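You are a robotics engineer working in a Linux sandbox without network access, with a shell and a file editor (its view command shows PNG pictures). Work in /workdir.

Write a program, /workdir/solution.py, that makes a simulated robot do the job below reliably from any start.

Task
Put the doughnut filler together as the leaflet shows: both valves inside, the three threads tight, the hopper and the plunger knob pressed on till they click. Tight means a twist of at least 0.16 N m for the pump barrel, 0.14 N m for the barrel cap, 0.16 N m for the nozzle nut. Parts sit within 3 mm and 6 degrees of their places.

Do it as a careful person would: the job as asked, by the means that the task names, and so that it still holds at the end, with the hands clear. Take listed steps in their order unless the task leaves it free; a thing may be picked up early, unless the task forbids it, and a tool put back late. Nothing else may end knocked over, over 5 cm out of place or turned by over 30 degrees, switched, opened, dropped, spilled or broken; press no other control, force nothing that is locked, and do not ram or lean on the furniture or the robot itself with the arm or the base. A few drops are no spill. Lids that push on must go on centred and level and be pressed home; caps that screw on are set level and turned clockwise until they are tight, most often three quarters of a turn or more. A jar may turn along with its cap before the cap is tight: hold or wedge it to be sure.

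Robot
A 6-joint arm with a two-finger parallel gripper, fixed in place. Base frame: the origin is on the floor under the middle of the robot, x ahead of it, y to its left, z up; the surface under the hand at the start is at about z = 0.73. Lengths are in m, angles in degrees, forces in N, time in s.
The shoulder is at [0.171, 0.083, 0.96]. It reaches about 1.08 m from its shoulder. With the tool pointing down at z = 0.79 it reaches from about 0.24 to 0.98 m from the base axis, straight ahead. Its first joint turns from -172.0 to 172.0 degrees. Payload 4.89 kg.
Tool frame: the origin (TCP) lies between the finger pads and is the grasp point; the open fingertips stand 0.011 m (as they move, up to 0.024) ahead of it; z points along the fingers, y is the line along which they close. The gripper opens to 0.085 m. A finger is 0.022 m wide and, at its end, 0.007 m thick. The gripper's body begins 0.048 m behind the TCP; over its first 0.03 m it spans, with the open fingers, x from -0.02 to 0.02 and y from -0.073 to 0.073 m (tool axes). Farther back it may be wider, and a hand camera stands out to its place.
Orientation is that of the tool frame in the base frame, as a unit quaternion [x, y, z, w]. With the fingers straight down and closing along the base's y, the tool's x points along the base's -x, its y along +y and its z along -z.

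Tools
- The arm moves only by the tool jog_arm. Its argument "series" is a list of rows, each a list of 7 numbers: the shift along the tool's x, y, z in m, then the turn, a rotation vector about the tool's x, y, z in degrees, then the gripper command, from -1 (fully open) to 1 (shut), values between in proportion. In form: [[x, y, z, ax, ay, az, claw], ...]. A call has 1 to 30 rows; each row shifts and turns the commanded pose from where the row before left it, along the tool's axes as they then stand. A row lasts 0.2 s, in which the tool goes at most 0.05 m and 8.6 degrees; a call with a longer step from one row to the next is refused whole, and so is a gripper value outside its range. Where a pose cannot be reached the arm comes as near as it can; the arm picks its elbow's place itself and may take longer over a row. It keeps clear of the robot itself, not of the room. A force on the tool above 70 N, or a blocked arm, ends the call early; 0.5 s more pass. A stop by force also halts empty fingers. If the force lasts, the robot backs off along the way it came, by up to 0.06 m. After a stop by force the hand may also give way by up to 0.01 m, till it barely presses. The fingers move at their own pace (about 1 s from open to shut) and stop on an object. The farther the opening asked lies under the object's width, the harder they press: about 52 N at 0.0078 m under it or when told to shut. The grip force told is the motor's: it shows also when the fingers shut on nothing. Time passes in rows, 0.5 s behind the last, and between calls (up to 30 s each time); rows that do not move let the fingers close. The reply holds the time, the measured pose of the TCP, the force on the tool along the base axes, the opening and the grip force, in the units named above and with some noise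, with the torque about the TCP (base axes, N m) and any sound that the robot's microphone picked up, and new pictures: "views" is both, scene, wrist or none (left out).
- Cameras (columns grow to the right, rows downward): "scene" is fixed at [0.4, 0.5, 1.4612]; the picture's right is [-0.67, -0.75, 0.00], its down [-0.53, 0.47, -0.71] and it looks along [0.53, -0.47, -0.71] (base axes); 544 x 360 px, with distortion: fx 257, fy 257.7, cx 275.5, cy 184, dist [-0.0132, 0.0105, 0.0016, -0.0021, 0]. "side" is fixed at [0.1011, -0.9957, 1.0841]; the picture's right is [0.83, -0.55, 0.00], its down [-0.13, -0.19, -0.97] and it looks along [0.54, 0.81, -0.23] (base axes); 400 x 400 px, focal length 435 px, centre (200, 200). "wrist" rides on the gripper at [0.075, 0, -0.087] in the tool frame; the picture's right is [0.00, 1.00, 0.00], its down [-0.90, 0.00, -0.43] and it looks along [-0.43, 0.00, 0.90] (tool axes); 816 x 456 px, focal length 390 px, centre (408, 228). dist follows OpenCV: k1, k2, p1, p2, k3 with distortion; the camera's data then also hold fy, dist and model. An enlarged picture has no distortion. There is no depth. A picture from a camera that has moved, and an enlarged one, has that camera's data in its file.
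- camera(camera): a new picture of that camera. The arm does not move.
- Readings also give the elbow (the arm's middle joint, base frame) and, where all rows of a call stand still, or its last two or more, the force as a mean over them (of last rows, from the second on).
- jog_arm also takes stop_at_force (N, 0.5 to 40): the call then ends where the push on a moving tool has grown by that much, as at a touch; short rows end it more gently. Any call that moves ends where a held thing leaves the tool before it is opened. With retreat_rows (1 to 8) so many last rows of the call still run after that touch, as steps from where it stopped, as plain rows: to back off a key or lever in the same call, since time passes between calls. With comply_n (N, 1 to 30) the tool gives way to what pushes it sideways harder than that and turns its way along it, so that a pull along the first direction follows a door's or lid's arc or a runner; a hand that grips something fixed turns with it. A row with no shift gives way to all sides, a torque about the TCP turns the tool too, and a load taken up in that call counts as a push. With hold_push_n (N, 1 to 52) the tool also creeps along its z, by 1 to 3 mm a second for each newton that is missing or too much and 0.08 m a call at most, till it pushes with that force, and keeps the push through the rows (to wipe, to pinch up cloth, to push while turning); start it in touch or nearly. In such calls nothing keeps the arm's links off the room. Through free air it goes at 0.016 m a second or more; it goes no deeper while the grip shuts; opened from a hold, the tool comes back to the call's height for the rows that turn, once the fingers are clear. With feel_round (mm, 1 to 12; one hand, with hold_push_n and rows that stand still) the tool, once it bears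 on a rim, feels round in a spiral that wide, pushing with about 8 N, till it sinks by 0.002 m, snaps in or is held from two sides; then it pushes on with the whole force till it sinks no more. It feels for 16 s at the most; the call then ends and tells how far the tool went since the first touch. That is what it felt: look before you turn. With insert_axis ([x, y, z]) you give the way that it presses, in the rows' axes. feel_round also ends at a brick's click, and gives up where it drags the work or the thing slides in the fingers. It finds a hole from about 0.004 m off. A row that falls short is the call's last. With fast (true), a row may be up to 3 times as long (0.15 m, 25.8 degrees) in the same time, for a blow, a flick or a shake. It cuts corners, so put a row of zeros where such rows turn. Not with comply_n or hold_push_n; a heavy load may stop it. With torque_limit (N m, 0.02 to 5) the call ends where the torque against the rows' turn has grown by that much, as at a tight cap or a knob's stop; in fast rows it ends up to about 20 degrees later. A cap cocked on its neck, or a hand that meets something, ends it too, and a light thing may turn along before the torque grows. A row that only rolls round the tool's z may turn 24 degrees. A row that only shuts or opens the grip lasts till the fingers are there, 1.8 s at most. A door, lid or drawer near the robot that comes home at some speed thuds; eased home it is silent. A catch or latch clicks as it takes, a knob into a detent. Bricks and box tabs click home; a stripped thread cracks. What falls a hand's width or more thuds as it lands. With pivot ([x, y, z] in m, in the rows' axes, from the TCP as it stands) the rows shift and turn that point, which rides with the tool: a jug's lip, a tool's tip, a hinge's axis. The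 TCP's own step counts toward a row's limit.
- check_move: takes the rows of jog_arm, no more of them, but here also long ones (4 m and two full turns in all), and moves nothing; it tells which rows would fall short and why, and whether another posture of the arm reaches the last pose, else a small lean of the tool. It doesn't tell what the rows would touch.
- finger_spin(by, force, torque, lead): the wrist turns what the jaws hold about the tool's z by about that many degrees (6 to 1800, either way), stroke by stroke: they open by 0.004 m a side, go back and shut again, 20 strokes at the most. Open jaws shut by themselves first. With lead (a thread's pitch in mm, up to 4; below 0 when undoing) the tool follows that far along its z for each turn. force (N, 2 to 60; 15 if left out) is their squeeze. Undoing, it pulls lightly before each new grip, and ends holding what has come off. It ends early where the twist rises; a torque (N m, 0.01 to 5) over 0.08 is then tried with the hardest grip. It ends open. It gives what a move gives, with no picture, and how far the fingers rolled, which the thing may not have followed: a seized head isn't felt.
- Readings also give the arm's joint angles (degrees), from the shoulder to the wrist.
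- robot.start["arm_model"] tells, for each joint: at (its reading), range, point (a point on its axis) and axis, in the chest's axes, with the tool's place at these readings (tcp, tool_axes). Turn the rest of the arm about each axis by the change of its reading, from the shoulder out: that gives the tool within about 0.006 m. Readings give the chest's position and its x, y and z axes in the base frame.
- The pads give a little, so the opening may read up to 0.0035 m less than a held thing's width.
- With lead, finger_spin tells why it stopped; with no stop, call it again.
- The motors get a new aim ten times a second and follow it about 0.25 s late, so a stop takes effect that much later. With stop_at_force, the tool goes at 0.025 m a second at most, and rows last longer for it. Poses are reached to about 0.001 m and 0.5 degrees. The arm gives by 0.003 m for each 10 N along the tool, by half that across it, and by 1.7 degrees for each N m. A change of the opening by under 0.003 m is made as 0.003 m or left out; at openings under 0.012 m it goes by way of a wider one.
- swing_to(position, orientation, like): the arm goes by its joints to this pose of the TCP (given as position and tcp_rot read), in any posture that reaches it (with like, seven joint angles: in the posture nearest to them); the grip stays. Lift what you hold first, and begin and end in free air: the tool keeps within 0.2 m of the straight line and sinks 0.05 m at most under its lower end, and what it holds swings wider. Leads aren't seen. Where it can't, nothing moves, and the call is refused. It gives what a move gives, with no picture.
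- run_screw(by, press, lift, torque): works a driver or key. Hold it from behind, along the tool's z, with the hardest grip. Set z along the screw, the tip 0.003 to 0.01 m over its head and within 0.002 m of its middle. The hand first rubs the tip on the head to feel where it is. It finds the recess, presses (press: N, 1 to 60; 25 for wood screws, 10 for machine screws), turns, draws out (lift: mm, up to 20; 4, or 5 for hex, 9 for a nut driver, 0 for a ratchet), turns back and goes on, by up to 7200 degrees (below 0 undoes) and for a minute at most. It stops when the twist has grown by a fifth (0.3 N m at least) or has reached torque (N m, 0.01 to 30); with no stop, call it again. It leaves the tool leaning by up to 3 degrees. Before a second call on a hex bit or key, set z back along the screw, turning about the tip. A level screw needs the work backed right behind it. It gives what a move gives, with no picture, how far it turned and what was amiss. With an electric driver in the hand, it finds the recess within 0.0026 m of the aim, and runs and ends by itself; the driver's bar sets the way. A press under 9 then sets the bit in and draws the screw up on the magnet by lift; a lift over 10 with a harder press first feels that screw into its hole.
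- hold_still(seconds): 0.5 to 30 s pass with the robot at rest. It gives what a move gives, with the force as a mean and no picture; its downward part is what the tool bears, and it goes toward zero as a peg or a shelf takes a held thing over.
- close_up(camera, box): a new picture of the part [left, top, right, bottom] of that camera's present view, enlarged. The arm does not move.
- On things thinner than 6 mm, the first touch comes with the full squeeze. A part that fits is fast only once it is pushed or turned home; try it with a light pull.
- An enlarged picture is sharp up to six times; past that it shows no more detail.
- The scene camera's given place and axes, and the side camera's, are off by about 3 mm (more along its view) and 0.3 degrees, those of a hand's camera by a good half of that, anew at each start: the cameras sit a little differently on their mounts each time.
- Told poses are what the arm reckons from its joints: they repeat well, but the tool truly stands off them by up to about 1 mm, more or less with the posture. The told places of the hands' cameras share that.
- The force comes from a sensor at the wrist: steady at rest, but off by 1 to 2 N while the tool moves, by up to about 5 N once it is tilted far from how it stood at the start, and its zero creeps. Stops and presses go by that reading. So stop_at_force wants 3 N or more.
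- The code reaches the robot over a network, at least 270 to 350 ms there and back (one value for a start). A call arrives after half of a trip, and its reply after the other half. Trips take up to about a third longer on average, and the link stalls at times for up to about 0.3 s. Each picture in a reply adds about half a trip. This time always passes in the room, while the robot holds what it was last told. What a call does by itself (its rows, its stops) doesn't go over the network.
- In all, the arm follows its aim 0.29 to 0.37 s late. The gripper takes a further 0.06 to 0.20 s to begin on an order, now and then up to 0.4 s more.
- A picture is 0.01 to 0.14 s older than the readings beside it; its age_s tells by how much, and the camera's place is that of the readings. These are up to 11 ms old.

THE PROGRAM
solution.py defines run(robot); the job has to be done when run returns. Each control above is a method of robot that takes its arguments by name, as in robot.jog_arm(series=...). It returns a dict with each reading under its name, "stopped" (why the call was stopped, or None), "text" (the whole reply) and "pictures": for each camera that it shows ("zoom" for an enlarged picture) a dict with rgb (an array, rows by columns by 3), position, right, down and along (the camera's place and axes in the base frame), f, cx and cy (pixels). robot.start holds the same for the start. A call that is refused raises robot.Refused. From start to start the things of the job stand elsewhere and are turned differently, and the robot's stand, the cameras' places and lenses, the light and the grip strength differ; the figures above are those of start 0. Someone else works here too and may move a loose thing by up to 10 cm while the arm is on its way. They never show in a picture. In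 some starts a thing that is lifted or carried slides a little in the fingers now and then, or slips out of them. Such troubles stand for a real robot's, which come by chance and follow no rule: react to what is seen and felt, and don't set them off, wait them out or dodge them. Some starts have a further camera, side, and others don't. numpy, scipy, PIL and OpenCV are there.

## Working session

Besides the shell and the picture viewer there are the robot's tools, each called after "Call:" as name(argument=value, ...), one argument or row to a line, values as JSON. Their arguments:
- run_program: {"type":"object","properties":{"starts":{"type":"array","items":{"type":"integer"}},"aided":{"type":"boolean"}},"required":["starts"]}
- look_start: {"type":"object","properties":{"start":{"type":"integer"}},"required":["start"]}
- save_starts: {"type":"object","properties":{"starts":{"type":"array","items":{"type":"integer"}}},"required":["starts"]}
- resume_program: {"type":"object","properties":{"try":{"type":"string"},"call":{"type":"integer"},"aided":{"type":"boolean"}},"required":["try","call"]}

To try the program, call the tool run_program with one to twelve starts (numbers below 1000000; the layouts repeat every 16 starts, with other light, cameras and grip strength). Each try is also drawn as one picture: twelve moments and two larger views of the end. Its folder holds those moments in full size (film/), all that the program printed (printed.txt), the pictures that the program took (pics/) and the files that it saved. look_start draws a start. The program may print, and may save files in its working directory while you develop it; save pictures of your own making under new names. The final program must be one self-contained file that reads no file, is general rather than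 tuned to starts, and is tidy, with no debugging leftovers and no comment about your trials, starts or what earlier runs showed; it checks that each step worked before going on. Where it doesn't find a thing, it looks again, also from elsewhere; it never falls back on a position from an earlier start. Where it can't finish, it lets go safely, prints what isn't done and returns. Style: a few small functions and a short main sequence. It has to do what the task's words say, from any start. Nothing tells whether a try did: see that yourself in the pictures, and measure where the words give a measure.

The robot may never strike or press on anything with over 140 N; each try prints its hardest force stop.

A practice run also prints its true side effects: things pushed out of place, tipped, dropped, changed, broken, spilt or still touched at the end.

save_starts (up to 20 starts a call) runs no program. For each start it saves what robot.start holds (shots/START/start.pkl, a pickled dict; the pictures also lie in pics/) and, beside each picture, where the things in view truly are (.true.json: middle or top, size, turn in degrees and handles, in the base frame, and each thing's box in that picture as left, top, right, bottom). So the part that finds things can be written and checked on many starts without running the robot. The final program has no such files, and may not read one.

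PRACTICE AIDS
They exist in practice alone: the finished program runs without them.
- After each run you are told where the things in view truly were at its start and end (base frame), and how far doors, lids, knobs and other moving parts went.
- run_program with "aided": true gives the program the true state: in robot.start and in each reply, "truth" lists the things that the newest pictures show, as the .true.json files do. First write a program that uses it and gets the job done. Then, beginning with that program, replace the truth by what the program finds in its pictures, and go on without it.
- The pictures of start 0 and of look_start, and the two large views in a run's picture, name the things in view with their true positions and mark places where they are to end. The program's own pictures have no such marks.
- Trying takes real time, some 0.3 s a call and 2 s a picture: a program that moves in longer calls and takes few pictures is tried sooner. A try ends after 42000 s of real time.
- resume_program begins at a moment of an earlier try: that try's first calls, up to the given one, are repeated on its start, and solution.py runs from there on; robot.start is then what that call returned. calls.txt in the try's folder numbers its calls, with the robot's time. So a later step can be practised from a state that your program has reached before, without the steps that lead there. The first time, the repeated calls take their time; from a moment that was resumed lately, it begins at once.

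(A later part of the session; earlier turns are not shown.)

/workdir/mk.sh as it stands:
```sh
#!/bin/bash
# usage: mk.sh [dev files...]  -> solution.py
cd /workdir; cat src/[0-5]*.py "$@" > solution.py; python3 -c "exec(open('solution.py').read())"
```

```bash
cd /workdir && cat src/50_plan.py src/55_scout.py; cat dev/drop.py dev/dbg.py dev/hook.py dev/k1.py dev/sum.sh
```

```text
# ---------------------------------------------------------------- keeping clear of things

def hand_points(opening):
    return np.vstack([solid.skin(0.008) for solid in hand_solids(round(opening / MM))])


class Terrain:
    """The height of what stands on each cell of the bench."""

    def __init__(self, things, clutter):
        heights = np.maximum(height_map(things), clutter)
        self.near, self.around, self.far = (widened(heights, by) for by in (0.004, 0.02, 0.06))

    def room(self, pose, points, heights):
        """How far the tool could sink before these points of it, or the wrist, touch something."""
        points, links = apply(pose, points), wrist_links(pose)[0]
        return min(np.min(points[:, 2] - heights[cells_of(points)]), np.min(links[:, 2] - self.far[cells_of(links)]) - 0.06) - BENCH

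    def cost(self, poses, opening):
        """Infinite if the hand can't be at one of the poses, and the lower the more room and ease it has."""
        points, strain = hand_points(opening), max(wrist_links(pose)[1] for pose in poses)
        if strain >= 1 or any(self.room(pose, points, self.near) < 0 for pose in poses):
            return np.inf
        return 2 * strain + max(0, *(-self.room(pose, points, self.around) for pose in poses)) / 0.01

    def way(self, start, goal, points, clearance, low):
        """Poses from start to goal that rise over everything between them; if low, no sooner than they must."""
        a, b = posture(start), posture(goal)
        count = int(np.max(np.abs(b - a) / (2.5, 0.03, 0.03, 5, 5, 7))) + 2
        way = [pose_of(q) for q in np.linspace(a, b, count)]
        needed = np.array([T[2, 3] - self.room(T, points, self.around) + clearance for T in way])
        direct = np.array([T[2, 3] for T in way])
        if low:
            direct[1:-1] = direct.min()
        needed = np.max([needed, np.r_[needed[1:], 0], np.r_[0, needed[:-1]], direct], 0)
        levels = np.minimum(np.maximum.accumulate(needed), np.maximum.accumulate(needed[::-1])[::-1])
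        return [raised(T, level - T[2, 3]) for T, level in zip(way, levels)] + [goal]


def cheapest(options, what):
    """The option that costs least, from (cost, option) pairs."""
    cost, option = min(options, key=lambda pair: pair[0], default=(np.inf, None))
    if cost == np.inf:
        raise Trouble(f"there is no room to {what}")
    return option


# ---------------------------------------------------------------- getting about and keeping track of things

SURE, SEEN = 0.36, 0.28


def lookouts():
    """Poses high over the bench from which the camera sees all of it from several sides."""
    for radius, turn, bearings in ((0.42, 0, range(-56, 57, 28)), (0.6, -90, range(62, -39, -20)), (0.79, 90, range(-52, 39, 15))):
        for b in bearings:
            yield tool_at(apply(frame((SHOULDER[0], 0, 1.1), (0, 0, b)), np.array([radius, 0, 0])), b + turn)


class Bench:
    """What stands on the bench, and the arm that looks at it and moves over it."""

    def __init__(self, robot):
        self.arm, self.things, self.mounted = Arm(robot), [], []
        self.clutter = np.zeros(CELLS, np.float32)
        self.base = self.tint = self.surface = None

    def others(self, *things):
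        return [thing for thing in self.things if thing not in things]

    def terrain(self, *without):
        return Terrain(self.others(self.arm.held, *without), self.clutter)

    def travel(self, goal, clearance=0.04):
        arm, points = self.arm, hand_points(self.arm.opening)
        if arm.held:
            points = np.vstack([points, apply(inverse(arm.pose), arm.held.skin(0.008))])
        stopped = arm.move(*self.terrain().way(arm.pose, goal, points, clearance, low=bool(arm.held)))
        if stopped:
            raise Trouble(stopped)

    def view_from(self, pose, point=None, span=None):
        self.travel(pose)
        return self.arm.look(point, span)

    def views_around(self, point, height, sides, span=None):
        """Views of a point from about these sides, and from at least this height over it."""
        self.arm.fingers(0.085)
        terrain, hand, views = self.terrain(), hand_points(0.085), []
        for side in sides:
            options = []
            for turn, lean in ((turn, lean) for turn in range(-120, 121, 15) for lean in (-15, 0, 15, 30, 45)):
                pose = tool_at(point, bearing(point - SHOULDER) - 12 + side + turn, lean) @ frame((-0.02, 0, -height))
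                rise = max(0, 0.03 - terrain.room(pose, hand, terrain.around))
                pose = raised(pose, rise)
                options.append((terrain.cost([pose], 0.085) + abs(turn) / 40 + abs(lean) / 30 + rise / 0.04, pose))
            views.append(self.view_from(cheapest(options, "look"), point if span else None, span))
        return views

    def inspect(self, thing):
        return self.views_around(thing.middle, thing.size / 2 + 0.05, (-65, 65), thing.size + 0.09)

    def find_base(self, survey):
        self.base = survey.find("base", [])[1]
        if self.base is None:
            raise Trouble("the base is not to be seen")
        self.things, self.clutter = [self.base], survey.clutter([self.base])

    def take_stock(self, kinds):
        """Surveys the bench, sets the camera right on the base and finds a thing of each kind."""
        arm, views = self.arm, [self.view_from(pose) for pose in lookouts()]
        self.tint = bench_tint(views)
        self.find_base(Survey(views, self.tint))
        arm.mount = calibrate(self.base, self.views_around(self.base.at(40, -8), 0.13, (-120, 0, 120)), arm.camera)
        for view in views:
            view.pose = view.hand[0].pose @ arm.mount @ arm.camera
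        survey, doubtful = Survey(views, self.tint), []
        for kind in kinds:
            score, thing = survey.find(kind, self.things)
            if score > SURE:
                self.things.append(thing)
            elif kind in GRIPS or kind == "holder":
                doubtful.append(kind)
        self.clutter, self.surface = survey.clutter(self.things), survey.bare
        for kind in doubtful:
            self.things += filter(None, [self.seek(kind, survey, self.things)])
        self.clutter = survey.clutter(self.things)

    def confirm(self, thing, known):
        """Fits a thing to views from close by; tells how well it matches."""
        views = self.inspect(thing)
        return settle_any_way(thing, views, known) * has_colour(thing, views, self.tint)

    def seek(self, kind, survey, known):
        """Finds a thing in a survey, however it lies, and makes sure of it from close by."""
        tried, found = [], [(SEEN, None)]
        while len(tried) < 3 and found[0][0] < SURE and (guess := survey.find(kind, known + tried, fallen=True)[1]):
            tried.append(Thing(kind, guess.pose))
            with suppress(Trouble):
                found.append((self.confirm(guess, known), guess))
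                if found[-1][0] < SURE:
                    views = self.views_around(tried[-1].middle, 0.16, (-110, 0, 110))
                    score, guess = Survey(views, self.tint).find(kind, known, fallen=True)
                    if score > SEEN / 2:
                        found.append((self.confirm(guess, known), guess))
            found.sort(key=lambda pair: -pair[0])
        return found[0][1]

    def spare(self, kind):
        """A thing of this kind that is not mounted yet; if none is known, it looks over the bench again."""
        thing = next((thing for thing in self.others(*self.mounted) if thing.kind == kind), None)
        if thing is None:
            thing = self.seek(kind, Survey([self.view_from(pose) for pose in lookouts()], self.tint), self.things)
            if thing is None:
                raise Trouble(f"no {kind} is to be found")
            self.things.append(thing)
            self.clutter[widened(height_map([thing]), 0.02) > 0] = 0
        return thing

    def find_again(self, thing):
        """Looks for a thing, and for what it stood in, round its last place and then all over the bench."""
        place = thing.middle * (1, 1, 0) + BENCH * UP
        stands = [other for other in self.things if (thing.kind, other.kind) in STANDS and distance(other.middle, place) < 0.06]
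        for wide in (False, True):
            views = [self.view_from(pose) for pose in lookouts()] if wide else self.views_around(place, 0.26, (-130, -45, 45, 130))
            survey = Survey(views, self.tint)
            for sought in [*stands, thing]:
                found = self.seek(sought.kind, survey, self.others(thing, sought))
                if found:
                    self.shift(sought, found.pose)
            if found:
                return
        raise Trouble(f"the {thing.kind} is not to be found")

    def shift(self, thing, pose):
        """Notes a thing's new pose; the base takes along what is mounted on it."""
        motion = pose @ inverse(thing.pose)
        for rider in [thing, *self.mounted] if thing is self.base else [thing]:
            rider.pose = motion @ rider.pose

    def follow_base(self, views, point, play, reaches):
        """Fits the base to views of a point on it; tells whether it is still there."""
        base = Thing("base", self.base.pose)
        there = fit(base, views, self.others(self.base), frame(point), play, reaches) > SEEN
        if there:
            self.shift(self.base, raised(base.pose, BENCH - base.at(0)[2]))
        return there

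    def free_spots(self, thing):
        """A few places on the bench with room around them, away from the base and not far from the thing, with their costs."""
        free = (self.terrain(thing).near == 0) & (widened(self.surface, 0.03) > 0.9)
        room = cv2.distanceTransform(np.uint8(free), cv2.DIST_L2, 3) * CELL
        spots = CORNER + np.dstack([*np.indices(CELLS)[::-1], np.zeros(CELLS)]) * CELL
        away = lambda point: np.linalg.norm((spots - point)[..., :2], axis=2)
        costs = (6 * ramp(room, thing.size / 2 + 0.06, 0.02) + 3 * away(thing.middle) + 3 * ramp(away(self.base.at(0)), 0.22, 0.1)
                 + 30 * np.maximum(np.abs(away(SHOULDER) - 0.58) - 0.13, 0))
        costs[room < thing.size / 2 + 0.01] = np.inf
        for _ in range(3):
            spot = spots.reshape(-1, 3)[costs.argmin()]
            yield costs.min(), spot
            costs[away(spot) < 0.08] = np.inf


# ================= dev: open the fingers during a carry, once per part (recovery test)
DROPPED=set(); RNG=None
_travel=Bench.travel
def travel(self,goal,clearance=0.04):
    global RNG
    arm=self.arm; part=arm.held
    if RNG is None: RNG=np.random.default_rng(int(abs(arm.robot.start['position'][0])*1e4)+int(arm.robot.start['pictures']['wrist']['rgb'].sum())%1000)
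    if not part or id(part) in DROPPED or RNG.random()>DROP_SHARE: return _travel(self,goal,clearance)
    robot=arm.robot
    class Slippery:
        def jog_arm(s,series,**k):
            n=min(int(RNG.integers(3,10)),max(1,len(series)-3))
            rows=series[:n]+[[*r[:6],-1.0] for r in series[n:n+3]]
            robot.jog_arm(series=rows); r=robot.jog_arm(series=[[0,0,0,0,0,0,-1.0]]*2); r['stopped']='test drop'; return r
    DROPPED.add(id(part)); arm.robot=Slippery()
    try: _travel(self,goal,clearance)
    finally:
        arm.robot=robot; arm.claw=-1.0; log('  DROP',part.kind,mm(part.middle-BENCH*UP),'tilt',rd(angle_between(UP,part.axis),0),'base-rel',mm(apply(inverse(self.base.pose),part.middle)[:2]))
Bench.travel=travel
DROP_SHARE=0.6


# ================= dev logging (not part of the final program)
import sys
LOG=open('log.txt','w') if __name__!='__main__' else None
def log(*a):
    print(*a,file=LOG,flush=True)
def after(cls,name,f):
    g=getattr(cls,name)
    def w(self,*a,**k):
        try: r=g(self,*a,**k)
        except Trouble as e:
            if not getattr(e,'seen',0): log('  !!',name,e)
            e.seen=1; raise
        f(self,r,*a,**k); return r
    setattr(cls,name,w)
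def st(arm): return f"t{arm.reply['time']:.0f} z{mm(arm.pose[2,3]-BENCH)} F{rd(arm.force)} w{mm(arm.opening)}/{arm.reply['finger_force']:.0f}"
_fit=fit; QUIET=[0]; VIEWS=[]; KEEP=()
def fit(thing,views,others,axes,play,reaches=(1.5,0.8,0.4,0.3)):
    p0,a0=thing.at(0),thing.axis; sc=_fit(thing,views,others,axes,play,reaches)
    if not QUIET[0]:
        f=sys._getframe(1)
        while f.f_code.co_name in('settle','follow_base','fit_held','<lambda>','<listcomp>','w'): f=f.f_back
        who=f.f_code.co_name
        if thing.kind!='base' or sc<0.4 or distance(p0,thing.at(0))>0.001: shot(views[0],[thing],thing.kind+'_'+who)
        log(f'   fit#{SHOT[0]}',thing.kind,who,rd(sc,2),'moved',mm(thing.at(0)-p0),rd(angle_between(a0,thing.axis)),'tilt',rd(angle_between(UP,thing.axis)),'z',mm(thing.at(0)[2]-BENCH))
        if thing.kind in KEEP: VIEWS.append((thing.kind,who,thing.pose,[(v.rgb,v.lens,v.pose,v.hand[0].pose) for v in views])); pickle.dump(VIEWS,open('views.pkl','wb'))
    return sc
_find=Survey.find
def find(self,kind,known,fallen=False):
    QUIET[0]=1; r=_find(self,kind,known,fallen); QUIET[0]=0
    log('  find',kind,rd(r[0],2),r[1] and (mm(r[1].middle),rd(angle_between(UP,r[1].axis),0)),len(self.views)); return r
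Survey.find=find
_saw=settle_any_way
def settle_any_way(thing,views,others):
    QUIET[0]=1; p0=thing.middle; sc=_saw(thing,views,others); QUIET[0]=0; shot(views[0],[thing],thing.kind+'_confirm')
    log(f'   fit#{SHOT[0]}',thing.kind,'confirm',rd(sc,2),'at',mm(thing.middle),'moved',mm(distance(p0,thing.middle)),'tilt',rd(angle_between(UP,thing.axis)),'colour',has_colour(thing,views,FITTER[0].tint)); return sc
def rdlog(s,r,reply):
    e=extra(s)
    if reply.get('stopped') or any(w in reply['text'] for w in('sound','click','thud','crack','hear','short','felt','sank')): log('    ~',st(s),e.replace('mean force','mf')[:300])
after(Arm,'read',rdlog)
after(Fitter,'grasp',lambda s,r,p,*a:log(' grasp',p.kind,st(s.arm),'inhand',mm(s.arm.in_hand[:3,3]),'lean',rd(angle_between(-UP,s.arm.pose[:3,2]),0)))
after(Fitter,'lower',lambda s,r,seat,*a:log(' lower gap',mm((s.arm.held.at(0)-seat[:3,3])[2]),'off',mm((s.arm.held.at(0)-seat[:3,3])[:2]),'tilt',rd(angle_between(UP,seat[:3,2]),0),st(s.arm)))
after(Fitter,'check',lambda s,r,p,step:log('CHECK',p.kind,r,rd(s.gap(p,step)),'tilt',rd(angle_between(UP,p.axis)),st(s.arm)))
after(Fitter,'tighten',lambda s,r,*a:log(' tighten',r))
after(Arm,'push',lambda s,r,f,**k:log(' push',f,'feel' if k else '',st(s),'foot',s.held and mm(s.held.at(0)[2]-BENCH),'' if s.reply['stopped'] else extra(s)[:200]))
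after(Bench,'take_stock',lambda s,r,k:(log('STOCK mount',mm(apply(s.arm.mount,UP*0.04)-UP*0.04),rd(turn_of(s.arm.mount),2)),keep_state(s)))
for n in('insert','regrip','fetch','find_again','let_go'): after(Fitter,n,lambda *a:None)
def turnlog(s,r,point,deg,rate,*a,**k):
    if deg>0:
        L=np.r_[s.force,s.reply['ft_torque']+np.cross(s.pose[:3,3]-point,s.force)]-FITTER[0].zero
        log(f'    turn {deg:.1f} yaw {bearing(s.pose[:3,1]):.1f} z{mm(s.pose[2,3]-BENCH)} F{rd(L[:3])} T{rd(L[3:],2)}')
after(Arm,'turn',turnlog)
FITTER=[]; after(Bench,'__init__',lambda s,r,robot:FITTER.append(s))
def keep_state(f):
    n=len(f.mounted); log(f'STATE {n} time',f.arm.reply['time'])
    pickle.dump(dict(things=[(t.kind,t.pose) for t in f.things],mounted=[f.things.index(t) for t in f.mounted],clutter=f.clutter,tint=f.tint,surface=f.surface,mount=f.arm.mount,camera=f.arm.camera),open(f'state{n}.pkl','wb'))
def load_state(f,S):
    f.things=[Thing(*t) for t in S['things']]; f.base=f.things[0]; f.mounted=[f.things[i] for i in S['mounted']]
    f.clutter,f.tint,f.surface,f.arm.mount,f.arm.camera=S['clutter'],S['tint'],S['surface'],S['mount'],S['camera']
_mount=mount
def mount(f,step):
    _mount(f,step); keep_state(f)


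# ================= dev helpers
import pickle,time
NAMES={'base':'filler base','nozzle':'filling nozzle','nut':'nozzle nut','barrel':'pump barrel','cap':'barrel cap','spring':'return spring','knob':'plunger knob','lid':'hopper lid','holder':'piston holder','board':'draining board'}
KINDS={NAMES.get(k,k):k for k in SOLIDS}
def middle_of(t):
    s=apply(inverse(t.pose),t.skin(0.01)); return apply(t.pose,(s.min(0)+s.max(0))/2)
def from_truth(x):
    k=KINDS[x['name']]; t=Thing(k,frame(turn=(0,0,x['yaw']))@frame(turn=(0,x['tilt'],0)))
    t.pose=frame(np.array(x['centre'])-middle_of(t))@t.pose
    return t
SHOT=[0]
def shot(view,things,tag):
    im=view.rgb[...,::-1].copy()
    for t in things:
        P,_=visible_edges(view,t,[o for o in things if o is not t])
        for u in view.pixels(P): cv2.circle(im,(int(u[0]*16),int(u[1]*16)),14,(255,0,255),-1,cv2.LINE_AA,4)
    SHOT[0]+=1; cv2.imwrite(f'o{SHOT[0]:03d}_{tag}.jpg',im,[1,92])
def mm(v): return np.round(np.asarray(v)*1e3,1).tolist()
def rd(v,n=1): return np.round(v,n).tolist()
def extra(arm):
    skip=('time','position','tcp_rot','force','ft_torque','opening','finger_force','joint angles','elbow','chest','joints allow')
    return ' | '.join(l for l in arm.reply['text'].split('\n') if l and not l.startswith(skip))[:400].replace('the force on the tool changed by as much as was asked; the commanded pose now lies on the row\'s line, as far along as the tool got','F')
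def state(arm,tag):
    print(tag,'z',mm(arm.pose[2,3]-BENCH),'F',rd(arm.force),'T',rd(arm.reply['ft_torque'],3),'w',mm(arm.opening),arm.reply['finger_force'],extra(arm))
KEEP=()
#!/bin/bash
# usage: sum.sh 019 -> one line per start
for d in /workdir/runs/$1_start*; do echo -n "${d##*start}: "; awk '
/^CHECK/{printf "%s%s:%s ",substr($2,1,3),($3=="True"?"":"-NO"),$4}
/ tighten /{if($2!="True")printf "[loose] "}
/heard/&&/~/{match($0,/heard: [a-z, ]*/); printf "<%s> ",substr($0,RSTART+7,RLENGTH-7)}
/!!/{printf "\n   %s | ",$0}
/force on the tool passed|blocked/{printf "[FORCE] "}
/left the tool/{if($0!~/w8[0-9]/)printf "[LEFT] "}
/^ push.*feel/{printf "feel "}
/check_held/{if($4+0<0.4||$(NF-4)+0>2.5)printf "(held %s %s %sdeg) ",$2,$4,$(NF-4)}
/^STATE/{t=$4} END{print "t=" t}' $d/log.txt; done
```

```bash
cd /workdir && ./mk.sh dev/hook.py dev/dbg.py dev/k1.py dev/drop.py && wc -l solution.py
```

```text
1429 solution.py
```

Call:
run_program(
  starts=[120,121,122,123,124,126,129,130],
)

```text
start 120: the program ran to its end; ended at 2186 s after 1096 calls; force stops 0; side effects: none; picture: runs/025_start120/film.png
truly, at the start (base frame, m): filler base middle [0.529, -0.253, 0.76], turned 13.0 degrees; valve middle [0.784, -0.154, 0.748], turned -143.0 degrees; valve middle [0.717, -0.234, 0.748], turned 157.0 degrees; piston middle [0.771, -0.482, 0.791], turned -71.0 degrees; return spring middle [0.576, -0.394, 0.745], turned -114.0 degrees; filling nozzle middle [0.358, -0.416, 0.772], turned -45.0 degrees; hopper lid middle [0.729, 0.138, 0.747], turned -145.0 degrees; pump barrel middle [0.645, -0.461, 0.749], turned -36.0 degrees; barrel cap middle [0.429, -0.421, 0.738], turned -4.0 degrees; plunger knob middle [0.535, -0.671,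 0.744], turned -34.0 degrees; nozzle nut middle [0.716, -0.346, 0.738], turned -121.0 degrees; hopper middle [0.653, -0.068, 0.802], turned -95.0 degrees; draining board middle [0.607, -0.076, 0.739], turned -95.0 degrees
truly, at the end (base frame, m): filler base middle [0.529, -0.253, 0.76], turned 13.0 degrees; valve middle [0.61, -0.235, 0.789], turned 177.0 degrees; valve middle [0.455, -0.27, 0.789], turned 137.0 degrees; piston middle [0.582, -0.369, 0.739], turned -97.0 degrees; return spring middle [0.576, -0.394, 0.745], turned -114.0 degrees; filling nozzle middle [0.611, -0.234, 0.827], turned 22.0 degrees; hopper lid middle [0.729, 0.138, 0.747], turned -145.0 degrees; pump barrel middle [0.541, -0.25, 0.808], turned -153.0 degrees; barrel cap middle [0.428, -0.422, 0.738], turned -3.0 degrees; plunger knob middle [0.535, -0.671, 0.744], turned -34.0 degrees; nozzle nut middle [0.611, -0.234, 0.784], turned 3.0 degrees; hopper middle [0.653, -0.068, 0.802], turned -95.0 degrees; piston holder middle [0.771, -0.482, 0.741], turned -71.0 degrees; draining board middle [0.607, -0.076, 0.739], turned -95.0 degrees; leaflet middle [0.926, -0.263, 0.863], turned -90.0 degrees; order ticket middle [0.598, -0.718, 0.769], turned -90.0 degrees
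nozzle: test drop
nut: test drop
barrel: test drop
piston: test drop
piston: there is no room to take the piston
piston: there is no room to take the piston
piston: there is no room to take the piston
piston: there is no room to take the piston
piston: there is no room to take the piston
piston: there is no room to take the piston
piston: there is no room to take the piston
Stopped: the piston could not be fitted. Not done: piston, cap, spring, knob, hopper, lid

start 121: the program ran to its end; ended at 3883 s after 2033 calls; force stops 0; side effects: none; picture: runs/025_start121/film.png
truly, at the start (base frame, m): filler base middle [0.425, -0.16, 0.76], turned 178.0 degrees; valve middle [0.462, -0.27, 0.748], turned 150.0 degrees; valve middle [0.713, -0.184, 0.748], turned -26.0 degrees; piston middle [0.664, -0.512, 0.791], turned -99.0 degrees; return spring middle [0.64, -0.601, 0.745], turned -167.0 degrees; filling nozzle middle [0.629, -0.249, 0.772], turned 32.0 degrees; hopper lid middle [0.607, 0.23, 0.747], turned -71.0 degrees; pump barrel middle [0.425, -0.473, 0.749], turned -156.0 degrees; barrel cap middle [0.418, -0.339, 0.738], turned -29.0 degrees; plunger knob middle [0.549, -0.289, 0.744], turned 129.0 degrees; nozzle nut middle [0.389, -0.557, 0.738], turned -173.0 degrees; hopper middle [0.614, 0.076, 0.775], turned -147.0 degrees
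truly, at the end (base frame, m): filler base middle [0.425, -0.16, 0.76], turned 178.0 degrees; valve middle [0.501, -0.163, 0.789], turned 160.0 degrees; valve middle [0.341, -0.157, 0.789], turned -7.0 degrees; piston middle [0.413, -0.159, 0.838], turned -33.0 degrees; return spring middle [0.413, -0.159, 0.866], turned 145.0 degrees; filling nozzle middle [0.341, -0.157, 0.827], turned 40.0 degrees; hopper lid middle [0.501, -0.163, 0.921], turned -121.0 degrees; pump barrel middle [0.413, -0.159, 0.808], turned -127.0 degrees; barrel cap middle [0.413, -0.159, 0.843], turned 83.0 degrees; plunger knob middle [0.413, -0.159, 0.898], turned -126.0 degrees; nozzle nut middle [0.341, -0.157, 0.784], turned -11.0 degrees; hopper middle [0.501, -0.163, 0.846], turned 111.0 degrees; draining board middle [0.643, -0.013, 0.739], turned -90.0 degrees; leaflet middle [0.853, -0.315, 0.863], turned -93.0 degrees
valve: the valve is not where it was
valve: test drop
nozzle: test drop
nut: test drop
barrel: test drop
piston: stopped in row 7: the held thing left the tool; the commanded pose is now the measured one
piston: test drop
cap: test drop
spring: test drop
knob: the knob is not where it was
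knob: test drop
hopper: test drop
lid: test drop

start 122: the program ran to its end; ended at 1134 s after 539 calls; force stops 0; side effects: none; picture: runs/025_start122/film.png
truly, at the start (base frame, m): filler base middle [0.571, -0.237, 0.76], turned -90.0 degrees; valve middle [0.463, 0.021, 0.748], turned 104.0 degrees; valve middle [0.669, -0.062, 0.748], turned -112.0 degrees; piston middle [0.705, -0.376, 0.791], turned -113.0 degrees; return spring middle [0.568, -0.489, 0.745], turned -139.0 degrees; filling nozzle middle [0.402, -0.233, 0.772], turned 16.0 degrees; hopper lid middle [0.348, 0.143, 0.747], turned -99.0 degrees; pump barrel middle [0.691, -0.228, 0.749], turned 143.0 degrees; barrel cap middle [0.779, -0.555, 0.738], turned 105.0 degrees; plunger knob middle [0.465, -0.346, 0.744], turned 178.0 degrees; nozzle nut middle [0.661, -0.464, 0.738], turned -10.0 degrees; hopper middle [0.437, -0.071, 0.77], turned -12.0 degrees; draining board middle [0.598, 0.04, 0.739], turned -90.0 degrees; leaflet middle [0.861, -0.233, 0.863], turned -88.0 degrees; piston holder middle [0.705, -0.376, 0.741], turned -113.0 degrees
truly, at the end (base frame, m): filler base middle [0.571, -0.237, 0.76], turned -90.0 degrees; valve middle [0.571, -0.161, 0.789], turned 6.0 degrees; valve middle [0.757, -0.313, 0.739], turned 160.0 degrees; piston middle [0.705, -0.376, 0.791], turned -113.0 degrees; return spring middle [0.568, -0.489, 0.745], turned -139.0 degrees; filling nozzle middle [0.402, -0.233, 0.772], turned 16.0 degrees; hopper lid middle [0.348, 0.143, 0.747], turned -99.0 degrees; pump barrel middle [0.716, -0.194, 0.749], turned 53.0 degrees; barrel cap middle [0.779, -0.555, 0.738], turned 105.0 degrees; plunger knob middle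 [0.465, -0.346, 0.744], turned 178.0 degrees; nozzle nut middle [0.661, -0.464, 0.738], turned -10.0 degrees; hopper middle [0.437, -0.071, 0.77], turned -12.0 degrees; leaflet middle [0.861, -0.233, 0.863], turned -88.0 degrees; piston holder middle [0.705, -0.376, 0.741], turned -113.0 degrees; order ticket middle [0.548, -0.618, 0.769], turned -90.0 degrees; ticket holder middle [0.548, -0.618, 0.742], turned -90.0 degrees
valve: test drop
valve: test drop
valve: there is no room to take the valve
valve: there is no room to take the valve
valve: there is no room to take the valve
valve: there is no room to take the valve
valve: there is no room to take the valve
valve: there is no room to take the valve
valve: there is no room to take the valve
Stopped: the valve could not be fitted. Not done: valve, nozzle, nut, barrel, piston, cap, spring, knob, hopper, lid

start 123: the program ran to its end; ended at 4142 s after 2100 calls; force stops 0; side effects: none; picture: runs/025_start123/film.png
truly, at the start (base frame, m): filler base middle [0.579, -0.289, 0.76], turned -86.0 degrees; valve middle [0.734, -0.159, 0.748], turned 114.0 degrees; valve middle [0.461, -0.241, 0.748], turned -66.0 degrees; piston middle [0.753, -0.522, 0.791], turned -52.0 degrees; return spring middle [0.739, -0.317, 0.745], turned -140.0 degrees; filling nozzle middle [0.707, -0.372, 0.772], turned 92.0 degrees; hopper lid middle [0.645, 0.126, 0.747], turned 120.0 degrees; pump barrel middle [0.549, -0.506, 0.749], turned -171.0 degrees; barrel cap middle [0.395, -0.276, 0.738], turned -4.0 degrees; plunger knob middle [0.358, -0.441, 0.744], turned -131.0 degrees; nozzle nut middle [0.334, -0.539, 0.738], turned 167.0 degrees; hopper middle [0.406, -0.11, 0.77], turned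 160.0 degrees; draining board middle [0.598, -0.06, 0.739], turned -90.0 degrees
truly, at the end (base frame, m): filler base middle [0.578, -0.288, 0.76], turned -87.0 degrees; valve middle [0.574, -0.212, 0.789], turned 35.0 degrees; valve middle [0.583, -0.372, 0.789], turned -61.0 degrees; piston middle [0.579, -0.3, 0.837], turned -85.0 degrees; return spring middle [0.578, -0.3, 0.866], turned 15.0 degrees; filling nozzle middle [0.583, -0.372, 0.827], turned 81.0 degrees; hopper lid middle [0.574, -0.212, 0.921], turned 80.0 degrees; pump barrel middle [0.579, -0.3, 0.808], turned -38.0 degrees; barrel cap middle [0.579, -0.3, 0.843], turned 101.0 degrees; plunger knob middle [0.579, -0.3, 0.898], turned -148.0 degrees; nozzle nut middle [0.583, -0.372, 0.784], turned -100.0 degrees; hopper middle [0.574, -0.212, 0.846], turned 139.0 degrees; draining board middle [0.598, -0.06, 0.739], turned -90.0 degrees; leaflet middle [0.875, -0.244, 0.863], turned -89.0 degrees
valve: the fingers missed the valve
valve: test drop
valve: stopped in row 15: the held thing left the tool; the commanded pose is now the measured one
valve: test drop
barrel: test drop
piston: test drop
cap: test drop
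spring: test drop
spring: the spring is not where it was
knob: test drop
knob: the knob is not where it was
knob: stopped in row 9: the held thing left the tool; the commanded pose is now the measured one
knob: the knob is not where it was
hopper: test drop

start 124: the program ran to its end; ended at 2903 s after 1420 calls; force stops 0; side effects: none; picture: runs/025_start124/film.png
truly, at the start (base frame, m): filler base middle [0.634, -0.118, 0.76], turned -88.0 degrees; valve middle [0.464, -0.062, 0.748], turned -4.0 degrees; valve middle [0.574, -0.276, 0.748], turned 36.0 degrees; piston middle [0.719, -0.398, 0.791], turned -88.0 degrees; return spring middle [0.656, -0.324, 0.745], turned -37.0 degrees; filling nozzle middle [0.526, -0.172, 0.772], turned 151.0 degrees; hopper lid middle [0.557, 0.259, 0.747], turned -52.0 degrees; pump barrel middle [0.897, -0.421, 0.749], turned -166.0 degrees; barrel cap middle [0.532, -0.48, 0.738], turned 144.0 degrees; plunger knob middle [0.475, -0.263, 0.744], turned 180.0 degrees; nozzle nut middle [0.366, -0.367, 0.738], turned 109.0 degrees; hopper middle [0.731, 0.217, 0.77], turned 124.0 degrees; draining board middle [0.648, 0.09, 0.739], turned -90.0 degrees; leaflet middle [0.888, -0.127, 0.863], turned -86.0 degrees
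truly, at the end (base frame, m): filler base middle [0.635, -0.118, 0.76], turned -88.0 degrees; valve middle [0.633, -0.042, 0.789], turned -91.0 degrees; valve middle [0.637, -0.203, 0.789], turned 47.0 degrees; piston middle [0.69, -0.41, 0.739], turned -3.0 degrees; return spring middle [0.656, -0.324, 0.745], turned -37.0 degrees; filling nozzle middle [0.638, -0.202, 0.827], turned -66.0 degrees; hopper lid middle [0.557, 0.259, 0.747], turned -52.0 degrees; pump barrel middle [0.635, -0.13, 0.808], turned 18.0 degrees; barrel cap middle [0.532, -0.48, 0.738], turned 144.0 degrees; plunger knob middle [0.475, -0.263, 0.744], turned 180.0 degrees; nozzle nut middle [0.637, -0.202, 0.784], turned -119.0 degrees; hopper middle [0.731, 0.217, 0.77], turned 124.0 degrees; piston holder middle [0.719, -0.398, 0.741], turned -88.0 degrees; order ticket middle [0.598, -0.568, 0.769], turned -90.0 degrees; ticket holder middle [0.598, -0.568, 0.742], turned -90.0 degrees; sealed strawberry doughnut middle [0.685, -0.681, 0.77], turned -90.0 degrees
valve: the valve is not where it was
valve: test drop
nozzle: test drop
nut: stopped in row 10: the held thing left the tool; the commanded pose is now the measured one
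piston: test drop
piston: there is no room to take the piston
piston: there is no room to take the piston
piston: there is no room to take the piston
piston: there is no room to take the piston
piston: there is no room to take the piston
piston: there is no room to take the piston
piston: there is no room to take the piston
Stopped: the piston could not be fitted. Not done: piston, cap, spring, knob, hopper, lid

start 126: the program ran to its end; ended at 2924 s after 1490 calls; force stops 0; side effects: none; picture: runs/025_start126/film.png
truly, at the start (base frame, m): filler base middle [0.626, -0.16, 0.76], turned 88.0 degrees; valve middle [0.743, -0.071, 0.748], turned -66.0 degrees; valve middle [0.769, -0.161, 0.748], turned -14.0 degrees; piston middle [0.715, -0.507, 0.791], turned -87.0 degrees; return spring middle [0.632, -0.338, 0.745], turned 17.0 degrees; filling nozzle middle [0.761, -0.343, 0.772], turned 162.0 degrees; hopper lid middle [0.806, 0.259, 0.747], turned 179.0 degrees; pump barrel middle [0.552, -0.332, 0.749], turned -43.0 degrees; barrel cap middle [0.655, -0.422, 0.738], turned 105.0 degrees; plunger knob middle [0.736, -0.272, 0.744], turned 58.0 degrees; nozzle nut middle [0.459, -0.206, 0.738], turned -111.0 degrees; hopper middle [0.72, 0.071, 0.802], turned -114.0 degrees; draining board middle [0.674, 0.079, 0.739], turned -114.0 degrees
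truly, at the end (base frame, m): filler base middle [0.626, -0.16, 0.76], turned 88.0 degrees; valve middle [0.622, -0.236, 0.789], turned -89.0 degrees; valve middle [0.629, -0.076, 0.789], turned 85.0 degrees; piston middle [0.626, -0.148, 0.837], turned -72.0 degrees; return spring middle [0.625, -0.149, 0.866], turned 123.0 degrees; filling nozzle middle [0.628, -0.076, 0.827], turned -178.0 degrees; hopper lid middle [0.623, -0.235, 0.921], turned 130.0 degrees; pump barrel middle [0.626, -0.148, 0.808], turned -176.0 degrees; barrel cap middle [0.626, -0.148, 0.843], turned -79.0 degrees; plunger knob middle [0.626, -0.148, 0.898], turned 57.0 degrees; nozzle nut middle [0.629, -0.076, 0.784], turned 8.0 degrees; hopper middle [0.623, -0.236, 0.846], turned -148.0 degrees; leaflet middle [0.967, -0.185, 0.863], turned -90.0 degrees; piston holder middle [0.715, -0.507, 0.741], turned -87.0 degrees; draining board middle [0.674, 0.078, 0.739], turned -114.0 degrees
valve: test drop
valve: the valve is not where it was
nut: test drop
barrel: test drop
cap: test drop
spring: test drop
hopper: test drop

start 129: the program ran to its end; ended at 2921 s after 1528 calls; force stops 0; side effects: none; picture: runs/025_start129/film.png
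truly, at the start (base frame, m): filler base middle [0.589, -0.117, 0.76], turned -6.0 degrees; valve middle [0.558, -0.23, 0.748], turned -6.0 degrees; valve middle [0.62, 0.262, 0.748], turned 168.0 degrees; piston middle [0.598, -0.506, 0.791], turned -80.0 degrees; return spring middle [0.382, -0.195, 0.745], turned 36.0 degrees; filling nozzle middle [0.479, -0.391, 0.772], turned 97.0 degrees; hopper lid middle [0.395, 0.131, 0.747], turned -122.0 degrees; pump barrel middle [0.491, -0.275, 0.749], turned -53.0 degrees; barrel cap middle [0.569, -0.368, 0.738], turned 145.0 degrees; plunger knob middle [0.627, -0.587, 0.744], turned -139.0 degrees; nozzle nut middle [0.501, -0.48, 0.738], turned -124.0 degrees; hopper middle [0.678, 0.148, 0.776], turned -160.0 degrees; draining board middle [0.617, 0.056, 0.739], turned -86.0 degrees
truly, at the end (base frame, m): filler base middle [0.589, -0.117, 0.76], turned -6.0 degrees; valve middle [0.514, -0.109, 0.789], turned -89.0 degrees; valve middle [0.673, -0.126, 0.789], turned -162.0 degrees; piston middle [0.601, -0.118, 0.837], turned -31.0 degrees; return spring middle [0.602, -0.118, 0.866], turned 105.0 degrees; filling nozzle middle [0.673, -0.125, 0.827], turned 113.0 degrees; hopper lid middle [0.514, -0.108, 0.921], turned -152.0 degrees; pump barrel middle [0.601, -0.118, 0.808], turned -144.0 degrees; barrel cap middle [0.601, -0.118, 0.843], turned -123.0 degrees; plunger knob middle [0.601, -0.118, 0.898], turned -150.0 degrees; nozzle nut middle [0.673, -0.126, 0.784], turned -13.0 degrees; hopper middle [0.514, -0.109, 0.846], turned 104.0 degrees; draining board middle [0.617, 0.056, 0.739], turned -86.0 degrees; leaflet middle [0.855, -0.236, 0.863], turned -85.0 degrees
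valve: test drop
nozzle: test drop
nut: test drop
piston: test drop
cap: test drop
spring: test drop
hopper: test drop

start 130: the program ran to its end; ended at 1055 s after 431 calls; force stops 0; side effects: none; picture: runs/025_start130/film.png
truly, at the start (base frame, m): filler base middle [0.579, -0.228, 0.76], turned -90.0 degrees; valve middle [0.392, 0.01, 0.748], turned 29.0 degrees; valve middle [0.349, -0.273, 0.748], turned -141.0 degrees; piston middle [0.603, -0.472, 0.791], turned -114.0 degrees; return spring middle [0.536, -0.427, 0.745], turned -17.0 degrees; filling nozzle middle [0.624, -0.549, 0.772], turned 135.0 degrees; hopper lid middle [0.417, 0.131, 0.747], turned -74.0 degrees; pump barrel middle [0.712, -0.604, 0.749], turned 18.0 degrees; barrel cap middle [0.452, -0.468, 0.738], turned 174.0 degrees; plunger knob middle [0.68, -0.344, 0.744], turned -8.0 degrees; nozzle nut middle [0.408, -0.337, 0.738], turned 144.0 degrees; hopper middle [0.648, -0.006, 0.802], turned -86.0 degrees
truly, at the end (base frame, m): filler base middle [0.579, -0.228, 0.76], turned -90.0 degrees; valve middle [0.477, -0.005, 0.739], turned 78.0 degrees; valve middle [0.58, -0.153, 0.789], turned -111.0 degrees; piston middle [0.603, -0.472, 0.791], turned -114.0 degrees; return spring middle [0.536, -0.427, 0.745], turned -17.0 degrees; filling nozzle middle [0.624, -0.549, 0.772], turned 135.0 degrees; hopper lid middle [0.417, 0.131, 0.747], turned -74.0 degrees; pump barrel middle [0.712, -0.604, 0.749], turned 18.0 degrees; barrel cap middle [0.452, -0.468, 0.738], turned 174.0 degrees; plunger knob middle [0.68, -0.344, 0.744], turned -8.0 degrees; nozzle nut middle [0.408, -0.337, 0.738], turned 144.0 degrees; hopper middle [0.648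, -0.006, 0.802], turned -86.0 degrees; draining board middle [0.604, -0.021, 0.739], turned -86.0 degrees
valve: test drop
valve: there is no room to take the valve
valve: there is no room to take the valve
valve: there is no room to take the valve
valve: there is no room to take the valve
valve: there is no room to take the valve
valve: there is no room to take the valve
valve: there is no room to take the valve
Stopped: the valve could not be fitted. Not done: valve, nozzle, nut, barrel, piston, cap, spring, knob, hopper, lid
```

```bash
cd /workdir; for s in 120 122 124 130; do echo == $s; grep -n "DROP" runs/025_start$s/log.txt | tail -1; awk '/DROP/{n=NR} {l[NR]=$0} END{for(i=n;i<n+22;i++)print substr(l[i],1,170)}' runs/025_start$s/log.txt; ls runs/025_start$s/*.pkl | tr '\n' ' '; done; cat dev/t_state.py
```

```text
== 120
207:  DROP piston [604.1, -312.8, 116.0] tilt 0.0 base-rel [48.5, -75.2]
  DROP piston [604.1, -312.8, 116.0] tilt 0.0 base-rel [48.5, -75.2]
  !! insert test drop
   fit#61 base check 0.6 moved [0.0, 0.2, -0.0] 0.0 tilt 0.1 z -0.0
   fit#62 piston check 0.19 moved [0.9, -0.1, -1.3] 0.6 tilt 0.5 z 48.7
   fit#63 piston check 0.18 moved [-0.0, -0.6, -3.4] 0.5 tilt 0.5 z 51.6
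   fit#64 piston check 0.14 moved [0.7, 1.4, -2.2] 0.6 tilt 0.5 z 57.8
   fit#65 piston check 0.14 moved [0.2, 3.0, -1.9] 2.0 tilt 1.9 z 63.1
   fit#66 piston check 0.15 moved [-0.9, -0.4, 2.7] 0.9 tilt 0.9 z 72.7
   fit#67 piston check 0.15 moved [-0.6, 0.9, 0.8] 0.0 tilt 0.1 z 75.8
   fit#68 piston check 0.15 moved [-0.0, 1.1, 1.1] 0.8 tilt 0.7 z 81.1
   fit#69 piston check 0.18 moved [0.0, -0.3, 2.3] 0.6 tilt 0.6 z 87.3
   fit#70 piston check 0.2 moved [0.7, 0.4, 1.5] 1.3 tilt 1.2 z 91.5
   fit#71 piston check 0.23 moved [-0.2, -0.1, 2.5] 0.8 tilt 0.7 z 97.5
   fit#72 piston check 0.25 moved [-0.2, 0.5, 1.6] 0.1 tilt 0.1 z 101.6
   fit#73 piston check 0.23 moved [-0.2, 0.1, -1.9] 0.4 tilt 0.3 z 103.1
   fit#74 piston check 0.23 moved [-0.2, 0.6, -2.5] 1.5 tilt 1.4 z 107.5
CHECK piston False 8.5 tilt 0.2 t1522 z215.4 F[-0.9, 0.4, 0.9] w85.3/0
  find piston 0.5 ([580.8, -365.7, 741.5], 93.0) 4
   fit#75 piston confirm 0.49 at [580.8, -369.1, 738.5] moved 4.6 tilt 95.4 colour True
   fit#76 piston confirm 0.61 at [581.0, -369.3, 738.5] moved 0.3 tilt 94.6 colour True
  !! grasp there is no room to take the piston
   fit#76 base check 0.62 moved [0.1, -0.3, -0.0] 0.0 tilt 0.1 z -0.0
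runs/025_start120/state0.pkl runs/025_start120/state1.pkl runs/025_start120/state2.pkl runs/025_start120/state3.pkl runs/025_start120/state4.pkl runs/025_start120/state5.pkl == 122
69:  DROP valve [571.0, -320.8, 93.7] tilt 0.0 base-rel [71.5, 0.1]
  DROP valve [571.0, -320.8, 93.7] tilt 0.0 base-rel [71.5, 0.1]
  !! insert test drop
   fit#26 base check 0.74 moved [0.5, 0.2, -0.0] 0.0 tilt 0.0 z -0.0
   fit#27 valve check 0.36 moved [0.0, 0.1, -2.9] 1.0 tilt 0.9 z 38.1
   fit#28 valve check 0.32 moved [-0.5, 0.1, -4.3] 2.5 tilt 2.5 z 41.7
CHECK valve False 34.7 tilt 0.4 t509 z127.2 F[-0.5, 1.0, -0.5] w85.3/0
  find valve 0.41 ([759.2, -314.9, 739.9], 99.0) 4
   fit#29 valve confirm 0.45 at [757.6, -314.3, 740.0] moved 1.7 tilt 99.4 colour True
   fit#30 valve confirm 0.59 at [757.5, -314.5, 739.0] moved 0.9 tilt 103.5 colour True
  !! grasp there is no room to take the valve
   fit#30 base check 0.76 moved [0.0, -0.1, -0.0] 0.0 tilt 0.0 z -0.0
   fit#31 valve check 0.37 moved [0.1, -0.1, -2.5] 0.2 tilt 0.3 z 38.5
   fit#32 valve check 0.33 moved [-0.6, 0.6, -4.4] 2.2 tilt 2.2 z 41.6
CHECK valve False -27.8 tilt 103.5 t590 z127.1 F[-0.5, 0.2, -0.1] w85.3/0
  find valve 0.43 ([757.3, -314.1, 740.0], 102.0) 4
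   fit#33 valve confirm 0.53 at [757.5, -314.1, 739.2] moved 0.9 tilt 103.0 colour True
   fit#34 valve confirm 0.54 at [757.6, -314.1, 739.4] moved 0.2 tilt 104.1 colour True
  !! grasp there is no room to take the valve
   fit#34 base check 0.78 moved [-0.1, 0.2, -0.0] 0.0 tilt 0.0 z -0.0
   fit#35 valve check 0.38 moved [-0.0, 0.1, -2.3] 0.5 tilt 0.5 z 38.7
   fit#36 valve check 0.34 moved [-0.7, 0.5, -4.3] 2.1 tilt 2.0 z 41.7
CHECK valve False -27.2 tilt 104.1 t672 z126.3 F[-0.7, -0.4, 0.4] w85.3/0
runs/025_start122/state0.pkl runs/025_start122/state1.pkl == 124
262:  DROP piston [695.2, -275.2, 115.2] tilt 0.0 base-rel [147.5, 55.0]
  DROP piston [695.2, -275.2, 115.2] tilt 0.0 base-rel [147.5, 55.0]
  !! insert test drop
   fit#80 base check 0.63 moved [-0.3, -0.2, -0.0] 0.0 tilt 0.1 z -0.0
   fit#81 piston check 0.13 moved [-1.6, 1.6, -0.6] 1.1 tilt 1.1 z 49.4
   fit#82 piston check 0.15 moved [-1.5, -0.8, 0.6] 1.3 tilt 1.4 z 55.6
   fit#83 piston check 0.13 moved [-1.0, -0.4, -2.4] 0.6 tilt 0.7 z 57.6
   fit#84 piston check 0.12 moved [-1.2, -1.1, -0.7] 0.7 tilt 0.8 z 64.3
   fit#85 piston check 0.14 moved [1.9, 1.8, -0.7] 1.7 tilt 1.6 z 69.3
   fit#86 piston check 0.14 moved [1.0, 1.3, -0.4] 0.6 tilt 0.5 z 74.6
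   fit#87 piston check 0.15 moved [0.1, 0.8, -1.8] 0.2 tilt 0.1 z 78.2
   fit#88 piston check 0.18 moved [0.3, -1.3, 0.6] 0.9 tilt 1.0 z 85.6
   fit#89 piston check 0.2 moved [0.6, -0.5, 0.5] 0.9 tilt 0.9 z 90.5
   fit#90 piston check 0.22 moved [0.0, -0.5, -0.3] 1.3 tilt 1.4 z 94.7
   fit#91 piston check 0.23 moved [-0.9, 0.0, 0.4] 1.5 tilt 1.6 z 100.4
   fit#92 piston check 0.2 moved [-0.2, -0.2, -1.7] 1.0 tilt 1.1 z 103.3
   fit#93 piston check 0.21 moved [-0.6, 0.2, -2.9] 1.4 tilt 1.5 z 107.1
CHECK piston False 7.7 tilt 0.2 t2002 z215.2 F[-1.0, -0.4, 0.0] w84.8/0
  find piston 0.32 ([688.2, -409.6, 737.5], 93.0) 4
   fit#94 piston confirm 0.47 at [690.7, -409.4, 738.9] moved 2.8 tilt 93.8 colour True
   fit#95 piston confirm 0.59 at [690.5, -409.9, 739.2] moved 0.6 tilt 94.5 colour True
  !! grasp there is no room to take the piston
   fit#95 base check 0.62 moved [-0.1, -0.1, -0.0] 0.0 tilt 0.1 z -0.0
runs/025_start124/state0.pkl runs/025_start124/state1.pkl runs/025_start124/state2.pkl runs/025_start124/state3.pkl runs/025_start124/state4.pkl runs/025_start124/state5.pkl == 130
40:  DROP valve [504.2, -109.3, 72.3] tilt 4.0 base-rel [-131.6, -74.2]
  DROP valve [504.2, -109.3, 72.3] tilt 4.0 base-rel [-131.6, -74.2]
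  !! insert test drop
   fit#10 base check 0.7 moved [-0.0, 0.2, 0.0] 0.0 tilt 0.0 z 0.0
   fit#11 valve check 0.34 moved [-0.4, 0.3, -2.0] 1.0 tilt 1.0 z 39.0
   fit#12 valve check 0.33 moved [0.1, 1.3, -2.8] 2.5 tilt 2.6 z 43.2
CHECK valve False 13.3 tilt 3.9 t306 z127.3 F[-0.5, -0.3, 0.4] w84.8/0
  find valve 0.38 ([476.7, -5.8, 739.1], 99.0) 4
   fit#13 valve confirm 0.54 at [476.3, -5.9, 739.5] moved 0.6 tilt 103.0 colour True
   fit#14 valve confirm 0.56 at [476.5, -5.7, 739.9] moved 0.4 tilt 103.0 colour True
  !! grasp there is no room to take the valve
   fit#14 base check 0.72 moved [0.0, 0.2, 0.0] 0.0 tilt 0.0 z 0.0
   fit#15 valve check 0.35 moved [-0.2, 0.3, -1.8] 1.4 tilt 1.4 z 39.1
   fit#16 valve check 0.37 moved [0.0, 1.1, -3.5] 1.6 tilt 1.6 z 42.5
CHECK valve False -27.0 tilt 103.0 t400 z126.9 F[-0.8, -0.8, 0.1] w84.8/0
  find valve 0.34 ([476.2, -6.1, 738.0], 101.0) 4
   fit#17 valve confirm 0.55 at [476.4, -5.7, 739.8] moved 1.8 tilt 104.1 colour True
   fit#18 valve confirm 0.59 at [476.4, -5.7, 739.7] moved 0.1 tilt 104.0 colour True
  !! grasp there is no room to take the valve
   fit#18 base check 0.71 moved [0.0, -0.2, 0.0] 0.0 tilt 0.1 z 0.0
   fit#19 valve check 0.37 moved [-0.2, 0.3, -1.6] 0.6 tilt 0.6 z 39.4
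   fit#20 valve check 0.34 moved [-0.1, 0.9, -4.5] 2.0 tilt 2.0 z 41.5
CHECK valve False -26.9 tilt 104.0 t498 z126.5 F[-0.7, -0.5, 0.4] w84.8/0
runs/025_start130/state0.pkl runs/025_start130/state1.pkl exec(open('/workdir/dev/off.py').read())
class FakeArm(Arm):
    def __init__(s): s.held=None; s.opening=0.085; s.pose=tool_at((0.4,0,1.1),0)
def fitter_from(path):
    S=pickle.load(open(path,'rb')); f=Fitter.__new__(Fitter); f.arm=FakeArm()
    f.things=[Thing(*t) for t in S['things']]; f.base=f.things[0]; f.mounted=[f.things[i] for i in S['mounted']]
    f.clutter,f.tint,f.surface=S['clutter'],S['tint'],S['surface']; return f
def show(f,name,marks=()):
    h=np.uint8(np.clip(height_map(f.things)/0.2,0,1)**.5*255); c=np.uint8(np.clip(f.clutter/0.2,0,1)**.5*255)
    im=np.dstack([np.uint8(f.surface*90),h,c]); im=cv2.resize(im,None,fx=2,fy=2,interpolation=cv2.INTER_NEAREST)
    for m in marks: r,cc=cells_of(np.array(m)); cv2.circle(im,(int(cc*2),int(r*2)),6,(255,255,255),1)
    cv2.imwrite(name,im[::-1])
if __name__=='__main__':
    f=fitter_from('runs/020_start111/state7.pkl'); p=f.spare('spring'); print(p.at(0)); p.pose=frame((0.993,0.2754,BENCH))
    show(f,'tmp/s.png',[p.at(0)])
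    print(sorted(c for c,_ in rated_grips(p,f.terrain(p)))[:3])
```

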